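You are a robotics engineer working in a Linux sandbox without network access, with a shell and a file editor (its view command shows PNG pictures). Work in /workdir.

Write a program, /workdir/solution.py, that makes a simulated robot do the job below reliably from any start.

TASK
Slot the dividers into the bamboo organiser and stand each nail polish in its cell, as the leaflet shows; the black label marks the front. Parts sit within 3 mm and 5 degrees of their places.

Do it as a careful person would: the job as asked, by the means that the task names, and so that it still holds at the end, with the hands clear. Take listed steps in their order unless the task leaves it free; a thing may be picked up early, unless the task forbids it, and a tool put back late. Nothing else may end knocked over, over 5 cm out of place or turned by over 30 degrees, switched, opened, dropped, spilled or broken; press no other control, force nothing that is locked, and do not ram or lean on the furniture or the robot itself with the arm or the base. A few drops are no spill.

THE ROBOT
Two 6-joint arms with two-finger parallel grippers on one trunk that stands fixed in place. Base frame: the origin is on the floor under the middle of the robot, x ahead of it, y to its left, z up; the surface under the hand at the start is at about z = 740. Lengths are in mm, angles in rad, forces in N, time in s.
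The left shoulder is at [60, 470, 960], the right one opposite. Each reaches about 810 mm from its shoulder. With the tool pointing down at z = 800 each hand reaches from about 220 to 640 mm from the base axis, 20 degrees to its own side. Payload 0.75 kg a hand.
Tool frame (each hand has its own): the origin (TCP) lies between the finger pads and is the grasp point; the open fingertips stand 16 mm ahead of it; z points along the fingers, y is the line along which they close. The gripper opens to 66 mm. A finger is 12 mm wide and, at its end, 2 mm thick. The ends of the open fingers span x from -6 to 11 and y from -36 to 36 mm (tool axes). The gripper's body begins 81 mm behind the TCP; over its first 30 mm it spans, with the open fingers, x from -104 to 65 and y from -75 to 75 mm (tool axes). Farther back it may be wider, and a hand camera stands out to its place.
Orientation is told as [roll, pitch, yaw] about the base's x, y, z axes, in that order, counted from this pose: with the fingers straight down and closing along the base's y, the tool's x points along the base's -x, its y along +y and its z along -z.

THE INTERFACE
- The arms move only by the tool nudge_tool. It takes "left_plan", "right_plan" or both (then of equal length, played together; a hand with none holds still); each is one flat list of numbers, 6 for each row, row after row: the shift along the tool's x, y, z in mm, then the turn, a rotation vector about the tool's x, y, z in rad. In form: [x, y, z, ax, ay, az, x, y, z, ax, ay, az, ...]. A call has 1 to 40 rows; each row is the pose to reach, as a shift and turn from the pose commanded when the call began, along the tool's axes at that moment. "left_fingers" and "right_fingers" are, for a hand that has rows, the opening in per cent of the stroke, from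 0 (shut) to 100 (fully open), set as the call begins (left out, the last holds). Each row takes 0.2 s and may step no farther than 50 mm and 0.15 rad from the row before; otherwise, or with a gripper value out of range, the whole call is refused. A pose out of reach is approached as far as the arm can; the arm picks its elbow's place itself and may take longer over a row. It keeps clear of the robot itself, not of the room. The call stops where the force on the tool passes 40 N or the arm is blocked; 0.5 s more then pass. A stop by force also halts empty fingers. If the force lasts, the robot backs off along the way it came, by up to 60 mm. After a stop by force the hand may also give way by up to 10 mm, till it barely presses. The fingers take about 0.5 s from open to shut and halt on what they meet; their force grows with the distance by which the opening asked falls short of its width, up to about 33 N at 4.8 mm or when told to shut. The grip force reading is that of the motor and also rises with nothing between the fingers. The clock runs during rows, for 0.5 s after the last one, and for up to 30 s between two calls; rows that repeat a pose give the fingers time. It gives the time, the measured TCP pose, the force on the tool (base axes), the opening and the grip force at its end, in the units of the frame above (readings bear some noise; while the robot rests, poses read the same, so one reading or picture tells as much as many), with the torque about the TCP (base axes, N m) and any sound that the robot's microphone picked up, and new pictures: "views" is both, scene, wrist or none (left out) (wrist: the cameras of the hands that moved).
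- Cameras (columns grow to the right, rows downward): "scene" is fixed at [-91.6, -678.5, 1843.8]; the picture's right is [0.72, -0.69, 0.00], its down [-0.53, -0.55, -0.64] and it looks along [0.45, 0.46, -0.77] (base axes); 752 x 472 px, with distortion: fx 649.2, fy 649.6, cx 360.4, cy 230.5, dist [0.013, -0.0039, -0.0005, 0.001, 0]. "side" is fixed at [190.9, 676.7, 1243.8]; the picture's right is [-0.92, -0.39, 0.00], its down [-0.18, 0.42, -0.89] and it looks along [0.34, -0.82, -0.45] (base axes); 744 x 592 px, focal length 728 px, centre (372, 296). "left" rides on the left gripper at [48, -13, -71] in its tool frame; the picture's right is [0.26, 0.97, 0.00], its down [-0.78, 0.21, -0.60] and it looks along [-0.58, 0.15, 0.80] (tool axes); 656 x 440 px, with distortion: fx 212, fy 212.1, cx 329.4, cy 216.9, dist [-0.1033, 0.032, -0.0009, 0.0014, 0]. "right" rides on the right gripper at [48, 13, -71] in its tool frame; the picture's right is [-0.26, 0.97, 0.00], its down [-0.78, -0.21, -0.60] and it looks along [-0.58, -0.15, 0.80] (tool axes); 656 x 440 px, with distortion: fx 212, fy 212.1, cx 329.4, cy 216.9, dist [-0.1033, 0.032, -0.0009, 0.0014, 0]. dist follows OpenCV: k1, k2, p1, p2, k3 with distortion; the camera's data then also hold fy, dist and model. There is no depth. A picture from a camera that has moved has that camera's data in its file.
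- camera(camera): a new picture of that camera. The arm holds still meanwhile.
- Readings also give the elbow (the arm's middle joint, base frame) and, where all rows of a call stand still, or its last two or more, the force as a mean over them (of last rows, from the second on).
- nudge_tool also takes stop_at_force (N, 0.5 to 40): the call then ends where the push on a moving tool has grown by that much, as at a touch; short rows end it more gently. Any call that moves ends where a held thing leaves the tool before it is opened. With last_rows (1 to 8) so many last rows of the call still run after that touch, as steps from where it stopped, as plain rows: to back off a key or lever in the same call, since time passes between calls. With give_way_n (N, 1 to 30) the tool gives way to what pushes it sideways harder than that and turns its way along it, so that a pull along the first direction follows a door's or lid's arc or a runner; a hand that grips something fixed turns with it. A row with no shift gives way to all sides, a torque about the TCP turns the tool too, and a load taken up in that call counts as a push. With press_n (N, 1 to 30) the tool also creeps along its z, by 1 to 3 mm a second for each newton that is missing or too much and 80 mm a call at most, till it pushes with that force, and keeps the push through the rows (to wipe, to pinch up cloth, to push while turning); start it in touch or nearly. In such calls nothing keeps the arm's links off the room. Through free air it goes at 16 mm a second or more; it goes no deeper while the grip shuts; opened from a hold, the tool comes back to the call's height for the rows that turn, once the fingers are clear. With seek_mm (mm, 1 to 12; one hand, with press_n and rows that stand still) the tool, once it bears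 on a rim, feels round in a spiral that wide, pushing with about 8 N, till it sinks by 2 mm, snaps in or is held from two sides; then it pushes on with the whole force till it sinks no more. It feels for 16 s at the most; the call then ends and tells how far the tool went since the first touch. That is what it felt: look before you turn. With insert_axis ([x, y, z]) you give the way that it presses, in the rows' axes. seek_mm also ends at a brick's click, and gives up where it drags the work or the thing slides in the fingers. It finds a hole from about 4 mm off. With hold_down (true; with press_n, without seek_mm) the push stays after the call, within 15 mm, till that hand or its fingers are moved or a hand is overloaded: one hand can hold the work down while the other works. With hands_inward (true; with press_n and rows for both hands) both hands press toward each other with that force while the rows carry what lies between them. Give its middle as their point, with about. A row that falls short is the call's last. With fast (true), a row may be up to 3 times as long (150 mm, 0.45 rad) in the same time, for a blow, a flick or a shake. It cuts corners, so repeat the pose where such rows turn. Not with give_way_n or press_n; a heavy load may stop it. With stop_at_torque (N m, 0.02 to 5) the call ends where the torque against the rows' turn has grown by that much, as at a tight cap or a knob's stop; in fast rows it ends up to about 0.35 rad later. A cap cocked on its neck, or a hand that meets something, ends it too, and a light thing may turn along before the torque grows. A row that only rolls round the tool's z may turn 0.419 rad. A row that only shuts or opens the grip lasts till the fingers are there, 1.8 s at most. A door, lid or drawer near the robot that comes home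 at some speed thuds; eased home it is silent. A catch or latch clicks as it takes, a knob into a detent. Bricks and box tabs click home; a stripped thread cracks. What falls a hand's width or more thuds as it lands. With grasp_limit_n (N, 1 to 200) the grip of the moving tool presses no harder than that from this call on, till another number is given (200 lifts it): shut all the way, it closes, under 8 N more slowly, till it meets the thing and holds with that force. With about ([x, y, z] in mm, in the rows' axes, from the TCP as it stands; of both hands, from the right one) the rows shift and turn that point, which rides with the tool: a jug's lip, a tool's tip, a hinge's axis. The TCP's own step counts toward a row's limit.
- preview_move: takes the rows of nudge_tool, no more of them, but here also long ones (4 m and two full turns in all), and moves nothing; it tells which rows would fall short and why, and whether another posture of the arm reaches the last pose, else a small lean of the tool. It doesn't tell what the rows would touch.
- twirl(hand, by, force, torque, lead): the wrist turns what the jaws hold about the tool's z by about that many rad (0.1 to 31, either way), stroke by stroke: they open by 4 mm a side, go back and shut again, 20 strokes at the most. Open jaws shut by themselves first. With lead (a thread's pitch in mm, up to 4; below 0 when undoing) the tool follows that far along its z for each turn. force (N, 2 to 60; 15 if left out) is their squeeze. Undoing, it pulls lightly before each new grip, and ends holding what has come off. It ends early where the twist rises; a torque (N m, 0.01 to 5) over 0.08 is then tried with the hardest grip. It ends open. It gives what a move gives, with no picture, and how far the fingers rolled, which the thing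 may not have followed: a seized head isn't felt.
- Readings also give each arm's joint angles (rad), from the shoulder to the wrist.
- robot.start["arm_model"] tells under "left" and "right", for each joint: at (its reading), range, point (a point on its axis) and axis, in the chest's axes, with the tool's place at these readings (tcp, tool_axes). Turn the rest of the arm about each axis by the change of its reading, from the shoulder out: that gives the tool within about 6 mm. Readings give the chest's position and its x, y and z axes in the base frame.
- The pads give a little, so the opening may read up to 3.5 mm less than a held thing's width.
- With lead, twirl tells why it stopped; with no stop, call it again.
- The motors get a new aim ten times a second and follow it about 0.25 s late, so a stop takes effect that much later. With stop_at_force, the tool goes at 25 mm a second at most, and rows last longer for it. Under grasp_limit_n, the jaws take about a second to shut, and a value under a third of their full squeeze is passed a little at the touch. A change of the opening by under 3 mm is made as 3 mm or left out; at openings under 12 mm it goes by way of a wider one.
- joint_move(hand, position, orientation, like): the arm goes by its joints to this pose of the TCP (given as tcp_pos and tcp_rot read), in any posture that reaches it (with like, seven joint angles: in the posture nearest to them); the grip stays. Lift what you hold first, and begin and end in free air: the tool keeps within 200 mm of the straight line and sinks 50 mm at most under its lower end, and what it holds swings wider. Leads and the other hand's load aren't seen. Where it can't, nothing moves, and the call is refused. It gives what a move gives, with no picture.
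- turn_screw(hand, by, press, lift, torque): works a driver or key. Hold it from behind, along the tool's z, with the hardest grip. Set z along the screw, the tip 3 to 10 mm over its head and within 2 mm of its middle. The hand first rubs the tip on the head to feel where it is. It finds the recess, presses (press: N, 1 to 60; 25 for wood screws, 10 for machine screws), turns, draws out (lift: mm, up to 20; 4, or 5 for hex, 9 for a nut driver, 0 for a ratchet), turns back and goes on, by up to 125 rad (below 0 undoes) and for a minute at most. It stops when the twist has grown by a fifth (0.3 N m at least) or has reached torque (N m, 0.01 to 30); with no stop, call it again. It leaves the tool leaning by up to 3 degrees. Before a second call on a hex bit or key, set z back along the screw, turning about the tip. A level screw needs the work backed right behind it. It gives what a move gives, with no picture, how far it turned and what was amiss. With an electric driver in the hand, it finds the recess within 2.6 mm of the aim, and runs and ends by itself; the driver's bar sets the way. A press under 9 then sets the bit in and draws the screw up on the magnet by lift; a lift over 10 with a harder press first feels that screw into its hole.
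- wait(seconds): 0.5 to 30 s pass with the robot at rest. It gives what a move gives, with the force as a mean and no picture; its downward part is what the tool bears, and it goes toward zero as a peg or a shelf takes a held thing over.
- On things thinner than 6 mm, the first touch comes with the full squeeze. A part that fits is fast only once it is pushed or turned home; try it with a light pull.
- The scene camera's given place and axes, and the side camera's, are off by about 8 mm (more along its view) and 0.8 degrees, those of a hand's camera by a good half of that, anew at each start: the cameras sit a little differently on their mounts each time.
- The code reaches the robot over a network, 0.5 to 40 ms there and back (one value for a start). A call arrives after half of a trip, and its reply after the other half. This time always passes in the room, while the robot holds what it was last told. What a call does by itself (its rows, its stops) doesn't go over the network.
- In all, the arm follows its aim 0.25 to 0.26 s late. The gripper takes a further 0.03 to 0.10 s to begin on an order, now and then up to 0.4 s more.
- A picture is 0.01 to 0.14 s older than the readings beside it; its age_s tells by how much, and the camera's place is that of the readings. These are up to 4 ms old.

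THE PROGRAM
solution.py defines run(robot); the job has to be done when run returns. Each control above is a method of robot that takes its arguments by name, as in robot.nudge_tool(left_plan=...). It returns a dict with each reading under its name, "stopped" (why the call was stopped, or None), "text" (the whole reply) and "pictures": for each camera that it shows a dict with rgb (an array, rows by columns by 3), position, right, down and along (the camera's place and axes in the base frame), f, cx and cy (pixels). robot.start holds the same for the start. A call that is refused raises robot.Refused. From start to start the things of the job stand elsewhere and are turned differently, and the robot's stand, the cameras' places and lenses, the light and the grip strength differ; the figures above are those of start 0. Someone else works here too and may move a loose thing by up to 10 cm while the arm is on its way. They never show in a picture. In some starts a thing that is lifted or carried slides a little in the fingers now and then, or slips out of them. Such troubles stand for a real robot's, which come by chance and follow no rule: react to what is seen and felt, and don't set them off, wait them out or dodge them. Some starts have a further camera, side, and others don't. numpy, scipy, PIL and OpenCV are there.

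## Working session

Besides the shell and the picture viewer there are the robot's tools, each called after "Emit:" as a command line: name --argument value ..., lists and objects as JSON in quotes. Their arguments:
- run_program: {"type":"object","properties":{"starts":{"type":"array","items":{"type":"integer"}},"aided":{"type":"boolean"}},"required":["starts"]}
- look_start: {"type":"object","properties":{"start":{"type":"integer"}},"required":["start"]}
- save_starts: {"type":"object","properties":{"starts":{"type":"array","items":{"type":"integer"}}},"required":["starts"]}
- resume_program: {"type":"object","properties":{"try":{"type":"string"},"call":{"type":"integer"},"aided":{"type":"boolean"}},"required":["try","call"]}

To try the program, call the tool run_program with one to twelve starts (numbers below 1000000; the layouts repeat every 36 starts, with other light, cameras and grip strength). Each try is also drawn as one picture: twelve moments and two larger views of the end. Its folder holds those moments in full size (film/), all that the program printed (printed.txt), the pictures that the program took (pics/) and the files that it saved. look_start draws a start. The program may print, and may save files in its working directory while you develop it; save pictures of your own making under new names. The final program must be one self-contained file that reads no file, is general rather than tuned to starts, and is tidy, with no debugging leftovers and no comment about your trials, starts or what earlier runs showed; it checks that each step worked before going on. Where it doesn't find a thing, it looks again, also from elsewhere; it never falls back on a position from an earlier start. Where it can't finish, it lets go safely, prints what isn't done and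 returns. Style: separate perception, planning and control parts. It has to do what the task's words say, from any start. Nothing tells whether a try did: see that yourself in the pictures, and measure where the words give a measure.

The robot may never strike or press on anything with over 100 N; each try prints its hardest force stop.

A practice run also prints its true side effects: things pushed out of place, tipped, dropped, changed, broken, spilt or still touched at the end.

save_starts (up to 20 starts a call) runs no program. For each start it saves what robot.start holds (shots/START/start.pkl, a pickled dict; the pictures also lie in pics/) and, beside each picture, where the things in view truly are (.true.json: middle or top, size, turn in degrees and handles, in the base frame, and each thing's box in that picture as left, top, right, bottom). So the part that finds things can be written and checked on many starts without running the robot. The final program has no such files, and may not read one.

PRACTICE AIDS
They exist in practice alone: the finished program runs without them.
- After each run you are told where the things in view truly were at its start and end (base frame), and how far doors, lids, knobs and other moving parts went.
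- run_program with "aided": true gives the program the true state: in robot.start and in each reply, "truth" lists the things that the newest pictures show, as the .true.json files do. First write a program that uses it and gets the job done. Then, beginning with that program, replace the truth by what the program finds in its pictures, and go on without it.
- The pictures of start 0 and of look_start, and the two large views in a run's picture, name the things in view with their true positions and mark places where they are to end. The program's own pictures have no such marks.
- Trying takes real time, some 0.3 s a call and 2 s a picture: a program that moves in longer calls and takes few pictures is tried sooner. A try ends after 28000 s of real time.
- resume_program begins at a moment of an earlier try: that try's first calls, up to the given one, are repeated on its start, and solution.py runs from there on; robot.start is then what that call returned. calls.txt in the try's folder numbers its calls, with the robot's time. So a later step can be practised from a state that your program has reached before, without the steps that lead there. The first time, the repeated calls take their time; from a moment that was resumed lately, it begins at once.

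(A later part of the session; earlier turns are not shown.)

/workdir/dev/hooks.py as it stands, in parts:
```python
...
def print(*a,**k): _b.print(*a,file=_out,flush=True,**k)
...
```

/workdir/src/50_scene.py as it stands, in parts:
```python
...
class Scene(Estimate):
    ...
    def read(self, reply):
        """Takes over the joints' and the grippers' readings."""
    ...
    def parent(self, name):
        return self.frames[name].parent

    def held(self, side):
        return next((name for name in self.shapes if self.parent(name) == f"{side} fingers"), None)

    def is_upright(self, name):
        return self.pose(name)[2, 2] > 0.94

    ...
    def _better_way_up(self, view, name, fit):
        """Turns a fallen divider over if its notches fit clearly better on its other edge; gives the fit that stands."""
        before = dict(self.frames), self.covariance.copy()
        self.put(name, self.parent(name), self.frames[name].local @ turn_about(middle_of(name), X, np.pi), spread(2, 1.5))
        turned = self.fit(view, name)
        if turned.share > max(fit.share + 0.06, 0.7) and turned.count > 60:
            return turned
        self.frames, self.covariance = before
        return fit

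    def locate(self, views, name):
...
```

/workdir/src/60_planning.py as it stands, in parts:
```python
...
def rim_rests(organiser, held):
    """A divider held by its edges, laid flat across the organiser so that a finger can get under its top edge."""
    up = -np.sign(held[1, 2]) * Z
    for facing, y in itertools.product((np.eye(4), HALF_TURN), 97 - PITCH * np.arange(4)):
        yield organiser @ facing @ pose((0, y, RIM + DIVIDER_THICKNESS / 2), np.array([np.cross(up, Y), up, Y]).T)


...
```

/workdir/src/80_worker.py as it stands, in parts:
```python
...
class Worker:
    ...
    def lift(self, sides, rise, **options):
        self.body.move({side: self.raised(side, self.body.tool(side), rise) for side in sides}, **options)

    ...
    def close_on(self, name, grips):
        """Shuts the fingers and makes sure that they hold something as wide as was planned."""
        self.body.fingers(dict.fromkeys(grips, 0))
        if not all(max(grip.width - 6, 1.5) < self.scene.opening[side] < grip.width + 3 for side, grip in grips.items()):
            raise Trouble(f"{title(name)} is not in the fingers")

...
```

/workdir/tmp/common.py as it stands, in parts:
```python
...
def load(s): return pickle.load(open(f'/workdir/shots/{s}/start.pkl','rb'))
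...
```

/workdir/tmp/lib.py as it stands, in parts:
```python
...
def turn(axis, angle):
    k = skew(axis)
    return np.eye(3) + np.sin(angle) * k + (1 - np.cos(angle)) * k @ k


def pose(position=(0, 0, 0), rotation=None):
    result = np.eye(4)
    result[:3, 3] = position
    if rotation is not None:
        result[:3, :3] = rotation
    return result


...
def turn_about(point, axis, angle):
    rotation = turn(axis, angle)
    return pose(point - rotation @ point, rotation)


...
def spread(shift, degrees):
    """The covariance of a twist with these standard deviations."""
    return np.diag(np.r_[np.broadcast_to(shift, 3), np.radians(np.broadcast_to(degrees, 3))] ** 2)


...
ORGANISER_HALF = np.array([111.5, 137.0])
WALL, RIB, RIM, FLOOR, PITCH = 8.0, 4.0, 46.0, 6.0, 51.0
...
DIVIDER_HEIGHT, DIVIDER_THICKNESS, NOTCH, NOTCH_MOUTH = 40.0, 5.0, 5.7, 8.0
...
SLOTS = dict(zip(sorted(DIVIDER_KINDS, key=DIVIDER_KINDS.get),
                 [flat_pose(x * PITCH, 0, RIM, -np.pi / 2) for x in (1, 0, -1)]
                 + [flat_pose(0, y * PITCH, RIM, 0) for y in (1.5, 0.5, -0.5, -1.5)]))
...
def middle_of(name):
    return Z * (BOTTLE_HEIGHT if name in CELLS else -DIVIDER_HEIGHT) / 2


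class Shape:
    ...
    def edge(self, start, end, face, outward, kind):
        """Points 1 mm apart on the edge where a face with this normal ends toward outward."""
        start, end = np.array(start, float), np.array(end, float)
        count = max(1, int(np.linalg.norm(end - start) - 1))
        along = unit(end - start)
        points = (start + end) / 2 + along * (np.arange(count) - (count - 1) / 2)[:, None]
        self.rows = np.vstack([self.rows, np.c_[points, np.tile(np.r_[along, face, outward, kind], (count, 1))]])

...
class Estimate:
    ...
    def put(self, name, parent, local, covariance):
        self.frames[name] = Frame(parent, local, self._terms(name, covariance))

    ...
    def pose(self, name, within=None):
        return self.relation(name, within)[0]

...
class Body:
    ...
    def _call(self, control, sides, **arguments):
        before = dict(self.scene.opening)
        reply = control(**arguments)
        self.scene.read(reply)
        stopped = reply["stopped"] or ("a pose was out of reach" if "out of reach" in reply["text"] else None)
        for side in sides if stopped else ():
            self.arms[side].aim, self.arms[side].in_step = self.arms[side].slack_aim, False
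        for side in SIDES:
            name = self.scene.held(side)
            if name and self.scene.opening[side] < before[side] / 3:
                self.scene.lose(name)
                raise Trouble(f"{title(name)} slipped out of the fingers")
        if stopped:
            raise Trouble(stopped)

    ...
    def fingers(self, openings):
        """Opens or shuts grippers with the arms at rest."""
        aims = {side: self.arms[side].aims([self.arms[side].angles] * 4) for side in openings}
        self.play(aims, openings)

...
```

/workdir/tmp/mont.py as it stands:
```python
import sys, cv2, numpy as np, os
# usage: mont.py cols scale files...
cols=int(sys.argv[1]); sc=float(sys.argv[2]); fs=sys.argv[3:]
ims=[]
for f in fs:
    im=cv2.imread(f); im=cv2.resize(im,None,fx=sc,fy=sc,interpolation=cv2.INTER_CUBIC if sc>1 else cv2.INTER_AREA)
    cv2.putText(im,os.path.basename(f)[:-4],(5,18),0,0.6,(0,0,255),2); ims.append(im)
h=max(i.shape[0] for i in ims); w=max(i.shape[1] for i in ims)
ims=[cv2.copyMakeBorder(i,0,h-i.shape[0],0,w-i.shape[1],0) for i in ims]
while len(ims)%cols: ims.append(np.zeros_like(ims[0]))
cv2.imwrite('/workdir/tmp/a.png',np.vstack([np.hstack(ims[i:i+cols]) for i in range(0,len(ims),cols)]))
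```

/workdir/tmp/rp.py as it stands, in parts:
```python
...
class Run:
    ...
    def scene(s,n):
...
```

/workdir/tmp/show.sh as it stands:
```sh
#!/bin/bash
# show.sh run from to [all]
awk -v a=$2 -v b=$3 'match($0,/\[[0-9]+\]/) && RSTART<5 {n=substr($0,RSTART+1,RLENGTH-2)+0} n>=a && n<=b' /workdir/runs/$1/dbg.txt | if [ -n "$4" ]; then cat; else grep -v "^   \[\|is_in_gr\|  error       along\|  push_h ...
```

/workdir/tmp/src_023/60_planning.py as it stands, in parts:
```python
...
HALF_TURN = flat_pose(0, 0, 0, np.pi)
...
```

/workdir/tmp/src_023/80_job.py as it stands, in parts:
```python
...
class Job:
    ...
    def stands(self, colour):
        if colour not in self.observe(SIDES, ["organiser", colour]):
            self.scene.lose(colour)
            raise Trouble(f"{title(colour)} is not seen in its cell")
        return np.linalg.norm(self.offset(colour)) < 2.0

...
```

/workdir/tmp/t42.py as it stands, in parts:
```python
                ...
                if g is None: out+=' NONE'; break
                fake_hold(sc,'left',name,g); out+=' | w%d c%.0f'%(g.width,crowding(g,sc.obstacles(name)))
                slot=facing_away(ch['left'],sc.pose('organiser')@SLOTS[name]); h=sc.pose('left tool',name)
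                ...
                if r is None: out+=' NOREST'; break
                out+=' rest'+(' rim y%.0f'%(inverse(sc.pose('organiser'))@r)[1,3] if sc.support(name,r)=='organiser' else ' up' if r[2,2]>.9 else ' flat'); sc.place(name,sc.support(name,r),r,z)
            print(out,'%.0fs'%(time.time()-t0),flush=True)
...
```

```bash
cd /workdir && ls runs/033_start8/d2[0-9]*.jpg | xargs -n1 basename | tr '\n' ' '; python - <<'E'
import pickle,numpy as np
L=pickle.load(open('runs/033_start8/log.pkl','rb'))
for i,(k,kw,o) in enumerate(L['log']):
    if 195<=i<=270 and k=='nudge_tool' and ('left_fingers' in kw or o['left_tcp_pos'][2]<830):
        T=o.get('truth') or []
        print(i+1,len(kw.get('left_plan',[]))//6,kw.get('left_fingers') and round(kw.get('left_fingers')),o['left_tcp_pos'],o['left_gripper_width'],o['left_ft_force'],[(t['centre'],t['yaw'],t['tilt']) for t in T if t['tilt']>3 or t['name'].startswith('bamboo')])
E
```

```text
d200.jpg d207.jpg d208.jpg d215.jpg d217.jpg d224.jpg d226.jpg d228.jpg d230.jpg d232.jpg d234.jpg d236.jpg d238.jpg d245.jpg d247.jpg d249.jpg d251.jpg d253.jpg d255.jpg d257.jpg d259.jpg d261.jpg d263.jpg d265.jpg d273.jpg d275.jpg d277.jpg d279.jpg d281.jpg d283.jpg d285.jpg d287.jpg d294.jpg d296.jpg d298.jpg 197 19 85 [296.9, -37.3, 862.7] 55.9 [1.2, -5.7, 4.1] [([319.0, -46.0, 788.0], -23.0, 90), ([331.0, -14.0, 763.0], -101.0, 0)]
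199 7 None [296.8, -37.0, 829.4] 55.9 [-2.5, 4.3, 2.9] [([319.0, -46.0, 788.0], -23.0, 90), ([331.0, -14.0, 763.0], -101.0, 0)]
201 5 None [295.5, -38.8, 814.4] 55.9 [1.9, -2.4, 4.7] [([319.0, -46.0, 788.0], -23.0, 90), ([331.0, -14.0, 763.0], -101.0, 0)]
202 4 None [296.4, -38.7, 803.6] 55.9 [-0.7, -1.0, 4.9] [([319.0, -46.0, 788.0], -23.0, 90), ([331.0, -14.0, 763.0], -101.0, 0)]
203 4 0.0 [296.4, -38.6, 803.1] 38.9 [-3.9, 7.3, 5.0] [([319.0, -46.0, 788.0], -23.0, 90), ([331.0, -14.0, 763.0], -101.0, 0)]
209 8 None [364.8, 56.3, 812.1] 38.9 [0.5, -1.1, 3.7] [([345.0, 61.0, 798.0], 169.0, 90), ([331.0, -14.0, 763.0], -101.0, 0)]
210 8 None [365.9, 56.1, 802.3] 38.9 [0.8, -1.1, 12.2] [([346.0, 61.0, 789.0], 169.0, 90), ([331.0, -14.0, 763.0], -101.0, 0)]
211 4 83 [366.0, 56.5, 799.5] 55.0 [0.1, -1.3, 2.2] [([346.0, 61.0, 788.0], 169.0, 90), ([331.0, -14.0, 763.0], -101.0, 0)]
213 40 95 [338.0, 111.9, 881.1] 62.9 [10.6, -7.0, -7.0] [([346.0, 61.0, 788.0], 169.0, 90), ([331.0, -14.0, 763.0], -101.0, 0)]
214 8 95 [338.3, 114.2, 853.4] 62.9 [1.3, 0.4, 5.4] [([346.0, 61.0, 788.0], 169.0, 90), ([331.0, -14.0, 763.0], -101.0, 0)]
216 8 None [333.7, 88.3, 826.8] 62.9 [-7.0, 8.6, 5.6] [([346.0, 61.0, 788.0], 169.0, 90), ([331.0, -14.0, 763.0], -101.0, 0)]
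218 5 None [331.6, 75.4, 815.6] 62.7 [-6.6, 7.9, 8.4] [([346.0, 61.0, 788.0], 169.0, 90), ([331.0, -14.0, 763.0], -101.0, 0)]
219 4 None [332.0, 67.8, 813.3] 61.8 [-6.4, 8.0, 13.4] [([346.0, 61.0, 788.0], 169.0, 90), ([331.0, -14.0, 763.0], -101.0, 0)]
220 4 0.0 [332.0, 70.5, 806.2] 11.2 [-3.4, 7.6, 8.2] [([343.0, 48.0, 792.0], 172.0, 80), ([331.0, -19.0, 763.0], -100.0, 0)]
221 4 38 [332.0, 70.1, 805.9] 25.3 [-3.3, 3.3, 4.1] [([344.0, 48.0, 788.0], 172.0, 90), ([331.0, -19.0, 763.0], -100.0, 0)]
223 33 100 [355.4, 187.4, 963.0] 66.0 [1.9, -2.5, -5.8] [([343.0, 44.0, 788.0], 174.0, 90), ([331.0, -19.0, 763.0], -100.0, 0)]
225 14 100 [219.9, 99.3, 945.8] 66.0 [-1.8, 12.4, -1.6] [([343.0, 44.0, 788.0], 174.0, 90), ([331.0, -19.0, 763.0], -100.0, 0)]
227 8 100 [286.0, 140.0, 974.2] 66.0 [0.0, -2.3, -7.7] [([343.0, 44.0, 788.0], 174.0, 90), ([331.0, -19.0, 763.0], -100.0, 0)]
229 8 100 [355.8, 176.9, 982.5] 66.0 [-11.6, 5.3, -2.0] [([343.0, 44.0, 788.0], 174.0, 90), ([331.0, -19.0, 763.0], -100.0, 0)]
231 14 100 [219.4, 90.5, 976.1] 66.0 [-1.9, 13.3, -1.7] [([343.0, 44.0, 788.0], 174.0, 90), ([331.0, -19.0, 763.0], -100.0, 0)]
233 8 100 [287.3, 132.6, 999.1] 66.0 [0.9, -3.7, -6.2] [([343.0, 44.0, 788.0], 174.0, 90), ([331.0, -19.0, 763.0], -100.0, 0)]
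235 34 97 [379.2, 96.1, 853.9] 66.0 [0.0, -0.2, 4.5] [([343.0, 44.0, 788.0], 174.0, 90), ([331.0, -19.0, 763.0], -100.0, 0)]
239 5 None [375.5, 55.6, 818.3] 66.0 [-6.9, 6.9, 5.3] [([343.0, 44.0, 788.0], 174.0, 90), ([331.0, -19.0, 763.0], -100.0, 0)]
240 4 None [377.3, 48.8, 811.1] 65.8 [-7.1, 7.3, 7.1] [([343.0, 44.0, 788.0], 174.0, 90), ([331.0, -19.0, 763.0], -100.0, 0)]
241 4 0.0 [378.1, 49.5, 809.0] 0.0 [-5.2, 5.9, 5.0] [([339.0, 15.0, 789.0], 169.0, 90), ([329.0, -30.0, 763.0], -101.0, 0)]
242 4 21 [377.9, 49.4, 808.9] 14.1 [-6.4, 6.1, 4.2] [([339.0, 15.0, 789.0], 169.0, 90), ([329.0, -30.0, 763.0], -101.0, 0)]
244 33 100 [356.3, 169.5, 959.5] 66.0 [2.8, -2.7, -5.3] [([339.0, 15.0, 789.0], 169.0, 90), ([329.0, -30.0, 763.0], -101.0, 0)]
246 14 100 [218.9, 84.2, 952.3] 66.0 [-0.4, 11.8, -1.3] [([339.0, 15.0, 789.0], 169.0, 90), ([329.0, -30.0, 763.0], -101.0, 0)]
248 8 100 [285.1, 124.4, 973.2] 66.0 [2.8, -6.2, -3.4] [([339.0, 15.0, 789.0], 169.0, 90), ([329.0, -30.0, 763.0], -101.0, 0)]
250 8 100 [356.2, 161.5, 983.4] 66.0 [-11.1, 5.6, -2.8] [([339.0, 15.0, 789.0], 169.0, 90), ([329.0, -30.0, 763.0], -101.0, 0)]
252 14 100 [216.6, 77.8, 975.7] 66.0 [-1.2, 12.6, -3.3] [([339.0, 15.0, 789.0], 169.0, 90), ([329.0, -30.0, 763.0], -101.0, 0)]
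254 8 100 [284.4, 118.7, 997.8] 66.0 [1.0, -3.4, -6.7] [([339.0, 15.0, 789.0], 169.0, 90), ([329.0, -30.0, 763.0], -101.0, 0)]
256 34 91 [306.9, -29.5, 845.0] 60.1 [0.1, -1.9, 3.7] [([339.0, 15.0, 789.0], 169.0, 90), ([329.0, -30.0, 763.0], -101.0, 0)]
258 32 92 [327.7, 69.1, 855.9] 60.1 [0.7, -0.8, 5.1] [([339.0, 15.0, 789.0], 169.0, 90), ([329.0, -30.0, 763.0], -101.0, 0)]
260 30 95 [305.6, -31.4, 845.8] 62.9 [-2.9, 15.9, 3.7] [([339.0, 15.0, 789.0], 169.0, 90), ([329.0, -30.0, 763.0], -101.0, 0)]
262 30 91 [327.3, 67.3, 855.1] 60.1 [0.1, -0.7, 5.1] [([339.0, 15.0, 789.0], 169.0, 90), ([329.0, -30.0, 763.0], -101.0, 0)]
266 5 None [326.7, 29.3, 822.5] 59.4 [-7.3, 11.6, 12.1] [([339.0, 15.0, 789.0], 169.0, 90), ([329.0, -30.0, 763.0], -101.0, 0)]
267 5 None [328.0, 22.5, 819.3] 58.7 [-6.7, 17.0, 22.9] [([339.0, 12.0, 789.0], 170.0, 90), ([329.0, -30.0, 763.0], -101.0, 0)]
268 4 0.0 [324.8, 22.8, 806.7] 0.0 [-1.1, 1.4, -0.6] [([334.0, -15.0, 789.0], 169.0, 90), ([329.0, -30.0, 763.0], -101.0, 0)]
269 4 21 [324.8, 22.8, 806.8] 14.1 [0.0, -0.2, 0.3] [([334.0, -15.0, 789.0], 169.0, 90), ([329.0, -30.0, 763.0], -101.0, 0)]
```

```bash
cd /workdir && for d in runs/0{1[5-9],2,3}*; do f=$d/dbg.txt; [ -f $f ] || continue; n=$(grep -c "t=.* take " $f); inj=$(grep -c INJECTED $f); s=$(grep "TROUBLE.*\(slipped\|left the tool\|not seen in the fingers\|not in the fingers\)" $f | cut -c1-60 | sed 's/TROUBLE //; s/ out of the fingers//' | tr '\n' ';'); [ $inj = 0 ] && [ $n -gt 3 ] && echo "$(basename $d) takes $n: $s"; done | cut -c1-230
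```

```text
031_start31 takes 14: 
031_start7 takes 15: 
```

```bash
cd /workdir && ls runs | tr '\n' ' '; echo; for d in runs/*; do f=$d/dbg.txt; [ -f $f ] || f=$d/printed.txt; [ -f $f ] || continue; inj=$(grep -c INJECTED $f); n=$(grep -c "t=.* \(take\|pick\|hover\|put_bottle\)" $f); s=$(grep "TROUBLE.*\(slipped\|left the tool\|not seen in the fingers\|not in the fingers\)" $f | cut -c1-60 | sed 's/TROUBLE //; s/ out of the fingers//' | head -5| tr '\n' ';'); [ $inj = 0 ] && [ $n -gt 3 ] && echo "$(basename $d) $n: $s"; done | cut -c1-200
```

```text
003_start3 004_start0 004_start11 004_start30 004_start4 005_start4 006_start4 007_start4 008_start4 009_start4 010_start4 011_start4 012_start4 013_start4 014_start4 015_start4 016_start1 016_start4 017_start1 018_start1 018_start3 019_start3 020_start2 021_start0 021_start2 021_start26 021_start5 021_start6 022_start36 022_start45 022_start53 022_start62 023_start43 023_start47 023_start49 023_start51 023_start66 024_start47 024_start51 025_start51 026_start51 027_start51 028_start43 028_start62 029_start49 029_start98 030_start14 030_start20 030_start25 031_start25 031_start31 031_start7 032_start15 032_start8 033_start15 033_start8 
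007_start4 17: 
018_start1 39: 
018_start3 31: [267] the orange bottle slipped;
021_start0 10: 
021_start2 25: [267] the red bottle slipped;[398] the purple bottle slipped;
021_start26 4: 
021_start5 25: [293] the orange bottle slipped;
021_start6 23: [326] the pink bottle slipped;
022_start36 28: [338] the red bottle slipped;[491] the purple bottle slipped;
022_start45 22: 
022_start53 23: 
022_start62 7: 
023_start43 30: 
023_start47 21: 
023_start49 21: 
023_start51 21: 
031_start31 28: 
031_start7 30: 
```

```bash
cd /workdir && tmp/show.sh 033_start8 243 265 all | cut -c1-200; python tmp/mont.py 2 0.7 runs/033_start8/d{255,257,259,261}.jpg
```

```text
[243] t=477 seek divider 5
   [245] left : orgr 0.82/892 s2.4 rack 0.00/0 s-1.0 div5 0.06/178 s1.9 div5 0.38/95 s0.3 
   [247] left : orgr 0.78/872 s0.8 rack 0.72/137 s0.2 div5 0.16/106 s1.3 div5 0.10/40 s1.4 
   [249] left : orgr 0.81/990 s0.7 rack 0.88/154 s0.6 div5 0.11/152 s1.8 div5 0.20/61 s2.5 
      suspect [342.  21. 787.] z-axis [-0.08 -0.99 -0.1 ] x-axis [-1.    0.08 -0.  ]
   [251] left : orgr 0.81/923 s0.8 rack 0.00/0 s-1.0 div5 0.11/194 s2.3 div5 0.34/103 s0.8 div5 0.74/127 s5.4 div5 0.64/150 s4.7 div5 0.93/120 s4.1 div5 0.80/120 s4. | di
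   [253] left : orgr 0.91/750 s0.7 rack 0.91/137 s0.2 div5 0.70/113 s2.6 div5 0.63/115 s1.5 | div5 true-est [-0.3 -1.7  0.3] tilt 90
   [255] left : orgr 0.93/873 s0.4 rack 0.86/179 s0.4 div5 0.69/120 s0.6 div5 0.81/122 s1.8 | div5 true-est [-0.1 -1.8 -2.2] tilt 90
      is_in_grooves along 0.8 side [92.3 94.4] up [2.4 5.5] F [1.0, -3.4, -6.7]
[255] t=501 take divider 5
      grip divider 5 [336.   0. 792.] z-axis [-0.18 -0.98  0.07] x-axis [-0.98  0.18 -0.01] open 60 width 5 crowd 88 held [ 20. -18.  -9.] tilt 34
   [257] left : orgr 0.85/990 s1.9 div5 0.61/173 s5.8 div5 0.89/177 s3.8 | div5 true-est [ 1.8 -0.6 -1.4] tilt 90
      grip divider 5 [341.  38. 791.] z-axis [0.18 0.98 0.05] x-axis [-0.98  0.18  0.01] open 61 width 5 crowd 45 held [ 25.  12. -17.] tilt 0
   [259] left : orgr 0.88/1305 s0.9 div5 0.67/211 s2.6 div5 0.75/216 s1.8 | div5 true-est [-0.6 -1.6 -1.2] tilt 90
      grip divider 5 [337.  -0. 789.] z-axis [-0.18 -0.98 -0.  ] x-axis [-0.98  0.18  0.  ] open 63 width 5 crowd 75 held [ 20. -20. -10.] tilt 30
   [261] left : orgr 0.90/998 s1.8 div5 0.33/178 s0.5 div5 0.90/182 s2.1 | div5 true-est [ 0.9 -1.1 -1.1] tilt 90
      grip divider 5 [342.  39. 791.] z-axis [0.18 0.98 0.06] x-axis [-0.98  0.18  0.01] open 60 width 5 crowd 44 held [ 25.  12. -17.] tilt 0
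   [263] left : orgr 0.88/1332 s0.9 div5 0.69/213 s1.8 div5 0.74/219 s1.9 | div5 true-est [-0.6 -2.1 -0.1] tilt 90
   [265] left : orgr 0.88/1395 s0.9 div5 0.66/267 s1.1 div5 0.72/272 s2.0 | div5 true-est [-0.7 -2.  -0.1] tilt 90
```

View /workdir/tmp/a.png

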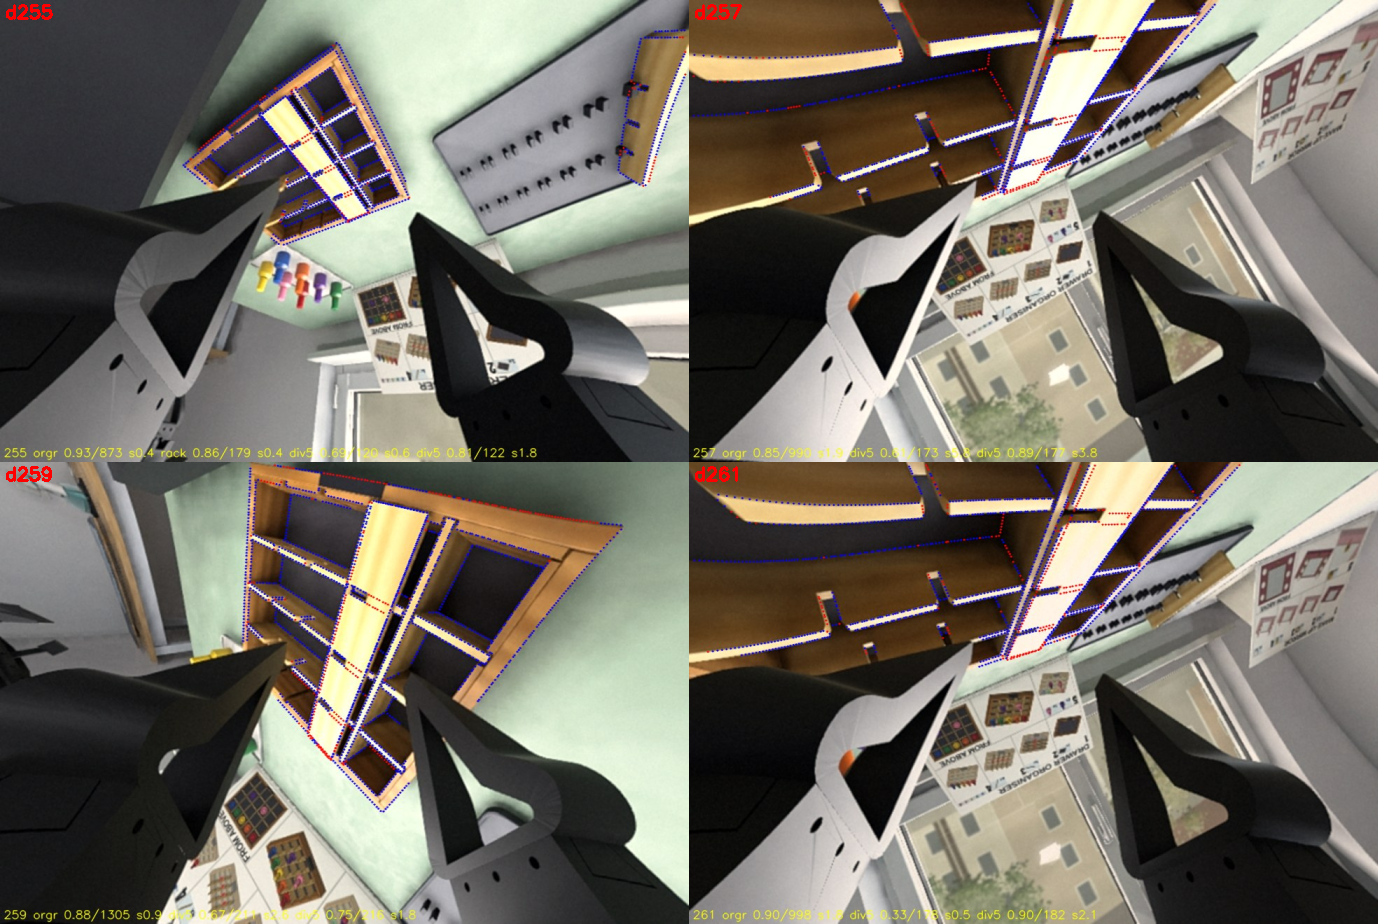

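```bash
cd /workdir && python - <<'E'
def sub(p,old,new):
    s=open(p).read(); assert old in s,(p,old); open(p,'w').write(s.replace(old,new))
p='src/50_scene.py'
sub(p,'''        """Turns a fallen divider over if its notches fit clearly better on its other edge; gives the fit that stands."""
        before = dict(self.frames), self.covariance.copy()
        self.put(name, self.parent(name), self.frames[name].local @ turn_about(middle_of(name), X, np.pi), spread(2, 1.5))
        turned = self.fit(view, name)
        if turned.share > max(fit.share + 0.06, 0.7) and turned.count > 60:
            return turned
        self.frames, self.covariance = before
        return fit
''','''        """Fits a fallen divider afresh as it lies and turned over, and takes what is clearly better; gives the fit that stands."""
        best = max(fit.share, 0.64)
        for angle in (0, np.pi):
            before = dict(self.frames), self.covariance.copy()
            self.put(name, self.parent(name), self.frames[name].local @ turn_about(middle_of(name), X, angle), spread(2, 1.5))
            fresh = self.fit(view, name)
            if fresh.share > best + 0.06 and fresh.count > 60:
                fit = fresh
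            else:
                self.frames, self.covariance = before
            best = max(best, fresh.share)
        return fit
''')
p='src/60_planning.py'
sub(p,'''    """A divider held by its edges, laid flat across the organiser so that a finger can get under its top edge."""
    up = -np.sign(held[1, 2]) * Z
    for facing, y in itertools.product((np.eye(4), HALF_TURN), 97 - PITCH * np.arange(4)):
        yield organiser @ facing @ pose((0, y, RIM + DIVIDER_THICKNESS / 2), np.array([np.cross(up, Y), up, Y]).T)
''','''    """A divider held by its edges, laid flat along a wall of the organiser so that a finger can get under its top edge."""
    up = -np.sign(held[1, 2]) * Z
    for out in (X, Y, -X, -Y):
        top_edge = out * (np.abs(out[:2]) @ ORGANISER_HALF + (DIVIDER_HEIGHT - WALL - RIB) / 2 - 1)
        yield organiser @ pose(top_edge + Z * (RIM + DIVIDER_THICKNESS / 2), np.array([np.cross(up, out), up, out]).T)
''')
p='src/80_worker.py'
sub(p,'''        """Shuts the fingers and makes sure that they hold something as wide as was planned."""
        self.body.fingers(dict.fromkeys(grips, 0))
''','''        """Shuts the fingers and makes sure that they hold something as wide as was planned. A divider caught aslant gets room to turn."""
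        self.body.fingers(dict.fromkeys(grips, 0))
        if name in SLOTS and not self.scene.is_upright(name) and 3 <= self.scene.opening["left"] - grips["left"].width < 12:
            self.lift(grips, 10, step=5, free=False)
''')
E
python build.py lib; sed -i "s/' rim y%.0f'%(inverse(sc.pose('organiser'))@r)\[1,3\]/' rim %s'%(inverse(sc.pose('organiser'))@r)[:2,3].round()/; s/out+=' | w%d c%.0f'%(g.width,crowding(g,sc.obstacles(name)))/out+=' | w%d o%d c%.0f d%.0f'%(g.width,g.opening,crowding(g,sc.obstacles(name)),-sc.pose('left tool',name)[2,3])/" tmp/t42.py; cd tmp; (timeout 550 python t42.py 26 3 > a.txt 2>&1 & timeout 550 python t42.py 5 2 35 > b.txt 2>&1; wait; cat a.txt b.txt | sed 's/np.float64//g' | cut -c1-200)
```

```text
26 [540.0, -140.0] org(328,-88,20) divider 2 | w40 o56 c0 d20 rest rim [  0. 150.] | w40 o56 c0 d20 rest rim [  0. 150.] | w40 o56 c0 d20 rest rim [  0. 150.] | w40 o56 c0 d20 rest rim [ -0. 150.] 8s
26 [540.0, -140.0] org(328,-88,20) divider 2 | w40 o56 c0 d20 rest rim [  0. 150.] | w40 o56 c0 d20 rest rim [ -0. 150.] | w40 o56 c0 d20 rest rim [  0. 150.] | w40 o56 c0 d20 rest rim [ -0. 150.] 8s
26 [540.0, -140.0] org(328,-88,20) divider 6 | w40 o56 c0 d20 rest rim [  0. 150.] | w40 o56 c0 d20 rest rim [  0. 150.] | w40 o56 c0 d20 rest rim [  0. 150.] | w40 o56 c0 d20 rest rim [  0. 150.] 8s
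26 [540.0, -140.0] org(328,-88,20) divider 6 | w40 o56 c0 d20 rest rim [  0. 150.] | w40 o56 c0 d20 rest rim [  0. 150.] | w40 o56 c0 d20 rest rim [  0. 150.] | w40 o56 c0 d20 rest rim [  0. 150.] 9s
26 [540.0, -140.0] org(368,-144,-65) divider 1 | w40 o56 c0 d20 rest rim [-125.    0.] | w40 o56 c0 d20 rest rim [-125.    0.] | w40 o56 c0 d20 rest rim [-125.    0.] | w40 o56 c0 d20 rest rim [-125. 
26 [540.0, -140.0] org(368,-144,-65) divider 1 | w40 o56 c0 d20 rest rim [-125.   -0.] | w40 o56 c0 d20 rest rim [-125.    0.] | w40 o56 c0 d20 rest rim [-125.    0.] | w40 o56 c0 d20 rest rim [-125. 
26 [540.0, -140.0] org(368,-144,-65) divider 7 | w40 o56 c0 d20 rest rim [-125.    0.] | w40 o56 c0 d20 rest rim [-125.    0.] | w40 o56 c0 d20 rest rim [-125.    0.] | w40 o56 c0 d20 rest rim [-125. 
26 [540.0, -140.0] org(368,-144,-65) divider 7 | w40 o56 c0 d20 rest rim [-125.   -0.] | w40 o56 c0 d20 rest rim [-125.    0.] | w40 o56 c0 d20 rest rim [-125.    0.] | w40 o56 c0 d20 rest rim [-125. 
3 [(540.0), (-40.0)] org(328,-16,-10) divider 2 | w40 o56 c0 d20 rest rim [  0. 150.] | w5 o62 c20 d15 OK 1s
3 [(540.0), (-40.0)] org(328,-16,-10) divider 2 | w40 o56 c0 d20 rest rim [  0. 150.] | w5 o62 c20 d15 OK 1s
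3 [(540.0), (-40.0)] org(328,-16,-10) divider 6 | w40 o56 c0 d20 rest rim [  0. 150.] | w5 o62 c22 d15 OK 1s
3 [(540.0), (-40.0)] org(328,-16,-10) divider 6 | w40 o56 c0 d20 rest rim [  0. 150.] | w5 o62 c22 d15 OK 1s
3 [(540.0), (-40.0)] org(328,-16,-10) divider 1 | w40 o56 c0 d20 rest rim [  0. 150.] | w5 o62 c19 d15 OK 1s
3 [(540.0), (-40.0)] org(328,-16,-10) divider 1 | w40 o56 c0 d20 rest rim [ -0. 150.] | w5 o62 c19 d15 OK 1s
3 [(540.0), (-40.0)] org(328,-16,-10) divider 7 | w40 o56 c0 d20 rest rim [  0. 150.] | w5 o62 c19 d15 rest up | w5 o19 c0 d15 OK 2s
3 [(540.0), (-40.0)] org(328,-16,-10) divider 7 | w40 o56 c0 d20 rest rim [ -0. 150.] | w5 o62 c19 d15 rest up | w5 o19 c0 d15 OK 2s
5 [540.0, -90.0] org(328,-24,-15) divider 2 | w40 o56 c0 d20 rest rim [  0. 150.] | w5 o62 c19 d15 OK 1s
5 [540.0, -90.0] org(328,-24,-15) divider 2 | w40 o56 c0 d20 rest rim [  0. 150.] | w5 o62 c19 d15 OK 1s
5 [540.0, -90.0] org(328,-24,-15) divider 6 | w40 o56 c0 d20 rest rim [  0. 150.] | w5 o62 c25 d15 OK 1s
5 [540.0, -90.0] org(328,-24,-15) divider 6 | w40 o56 c0 d20 rest rim [  0. 150.] | w5 o62 c25 d15 OK 1s
5 [540.0, -90.0] org(328,-24,-15) divider 1 | w40 o56 c0 d20 rest rim [  0. 150.] | w5 o62 c19 d15 OK 1s
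5 [540.0, -90.0] org(328,-24,-15) divider 1 | w40 o56 c0 d20 rest rim [  0. 150.] | w5 o62 c19 d15 OK 1s
5 [540.0, -90.0] org(328,-24,-15) divider 7 | w40 o56 c0 d20 rest rim [  0. 150.] | w5 o62 c19 d15 rest up | w5 o19 c0 d15 OK 2s
5 [540.0, -90.0] org(328,-24,-15) divider 7 | w40 o56 c0 d20 rest rim [  0. 150.] | w5 o62 c19 d15 rest up | w5 o19 c0 d15 OK 2s
2 [590.0, 60.0] org(312,-8,-5) divider 2 | w40 o56 c0 d20 rest rim [ -0. 150.] | w5 o62 c4 d10 OK 2s
2 [590.0, 60.0] org(312,-8,-5) divider 2 | w40 o56 c0 d20 rest rim [ -0. 150.] | w5 o62 c4 d10 OK 2s
2 [590.0, 60.0] org(312,-8,-5) divider 6 | w40 o56 c0 d20 rest rim [ -0. 150.] | w5 o62 c4 d10 OK 1s
2 [590.0, 60.0] org(312,-8,-5) divider 6 | w40 o56 c0 d20 rest rim [ -0. 150.] | w5 o62 c4 d10 OK 1s
2 [590.0, 60.0] org(312,-8,-5) divider 1 | w40 o56 c0 d20 rest rim [ -0. 150.] | w5 o62 c4 d10 OK 2s
2 [590.0, 60.0] org(312,-8,-5) divider 1 | w40 o56 c0 d20 rest rim [ -0. 150.] | w5 o62 c4 d10 OK 2s
2 [590.0, 60.0] org(312,-8,-5) divider 7 | w40 o56 c0 d20 rest rim [ -0. 150.] | w5 o62 c4 d10 rest up | w5 o19 c0 d15 OK 3s
2 [590.0, 60.0] org(312,-8,-5) divider 7 | w40 o56 c0 d20 rest rim [ -0. 150.] | w5 o62 c4 d10 rest up | w5 o19 c0 d15 OK 4s
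35 [540.0, 60.0] org(312,-8,-10) divider 2 | w40 o56 c0 d20 rest rim [ -0. 150.] | w5 o62 c20 d15 OK 1s
35 [540.0, 60.0] org(312,-8,-10) divider 2 | w40 o56 c0 d20 rest rim [ -0. 150.] | w5 o62 c20 d15 OK 1s
35 [540.0, 60.0] org(312,-8,-10) divider 6 | w40 o56 c0 d20 rest rim [ -0. 150.] | w5 o62 c22 d15 OK 1s
35 [540.0, 60.0] org(312,-8,-10) divider 6 | w40 o56 c0 d20 rest rim [ -0. 150.] | w5 o62 c22 d15 OK 1s
35 [540.0, 60.0] org(312,-8,-10) divider 1 | w40 o56 c0 d20 rest rim [  0. 150.] | w5 o62 c19 d15 OK 1s
35 [540.0, 60.0] org(312,-8,-10) divider 1 | w40 o56 c0 d20 rest rim [ -0. 150.] | w5 o62 c19 d15 OK 1s
35 [540.0, 60.0] org(312,-8,-10) divider 7 | w40 o56 c0 d20 rest rim [  0. 150.] | w5 o62 c22 d15 rest up | w5 o19 c0 d15 OK 2s
35 [540.0, 60.0] org(312,-8,-10) divider 7 | w40 o56 c0 d20 rest rim [ -0. 150.] | w5 o62 c22 d15 rest up | w5 o19 c0 d15 OK 2s
```

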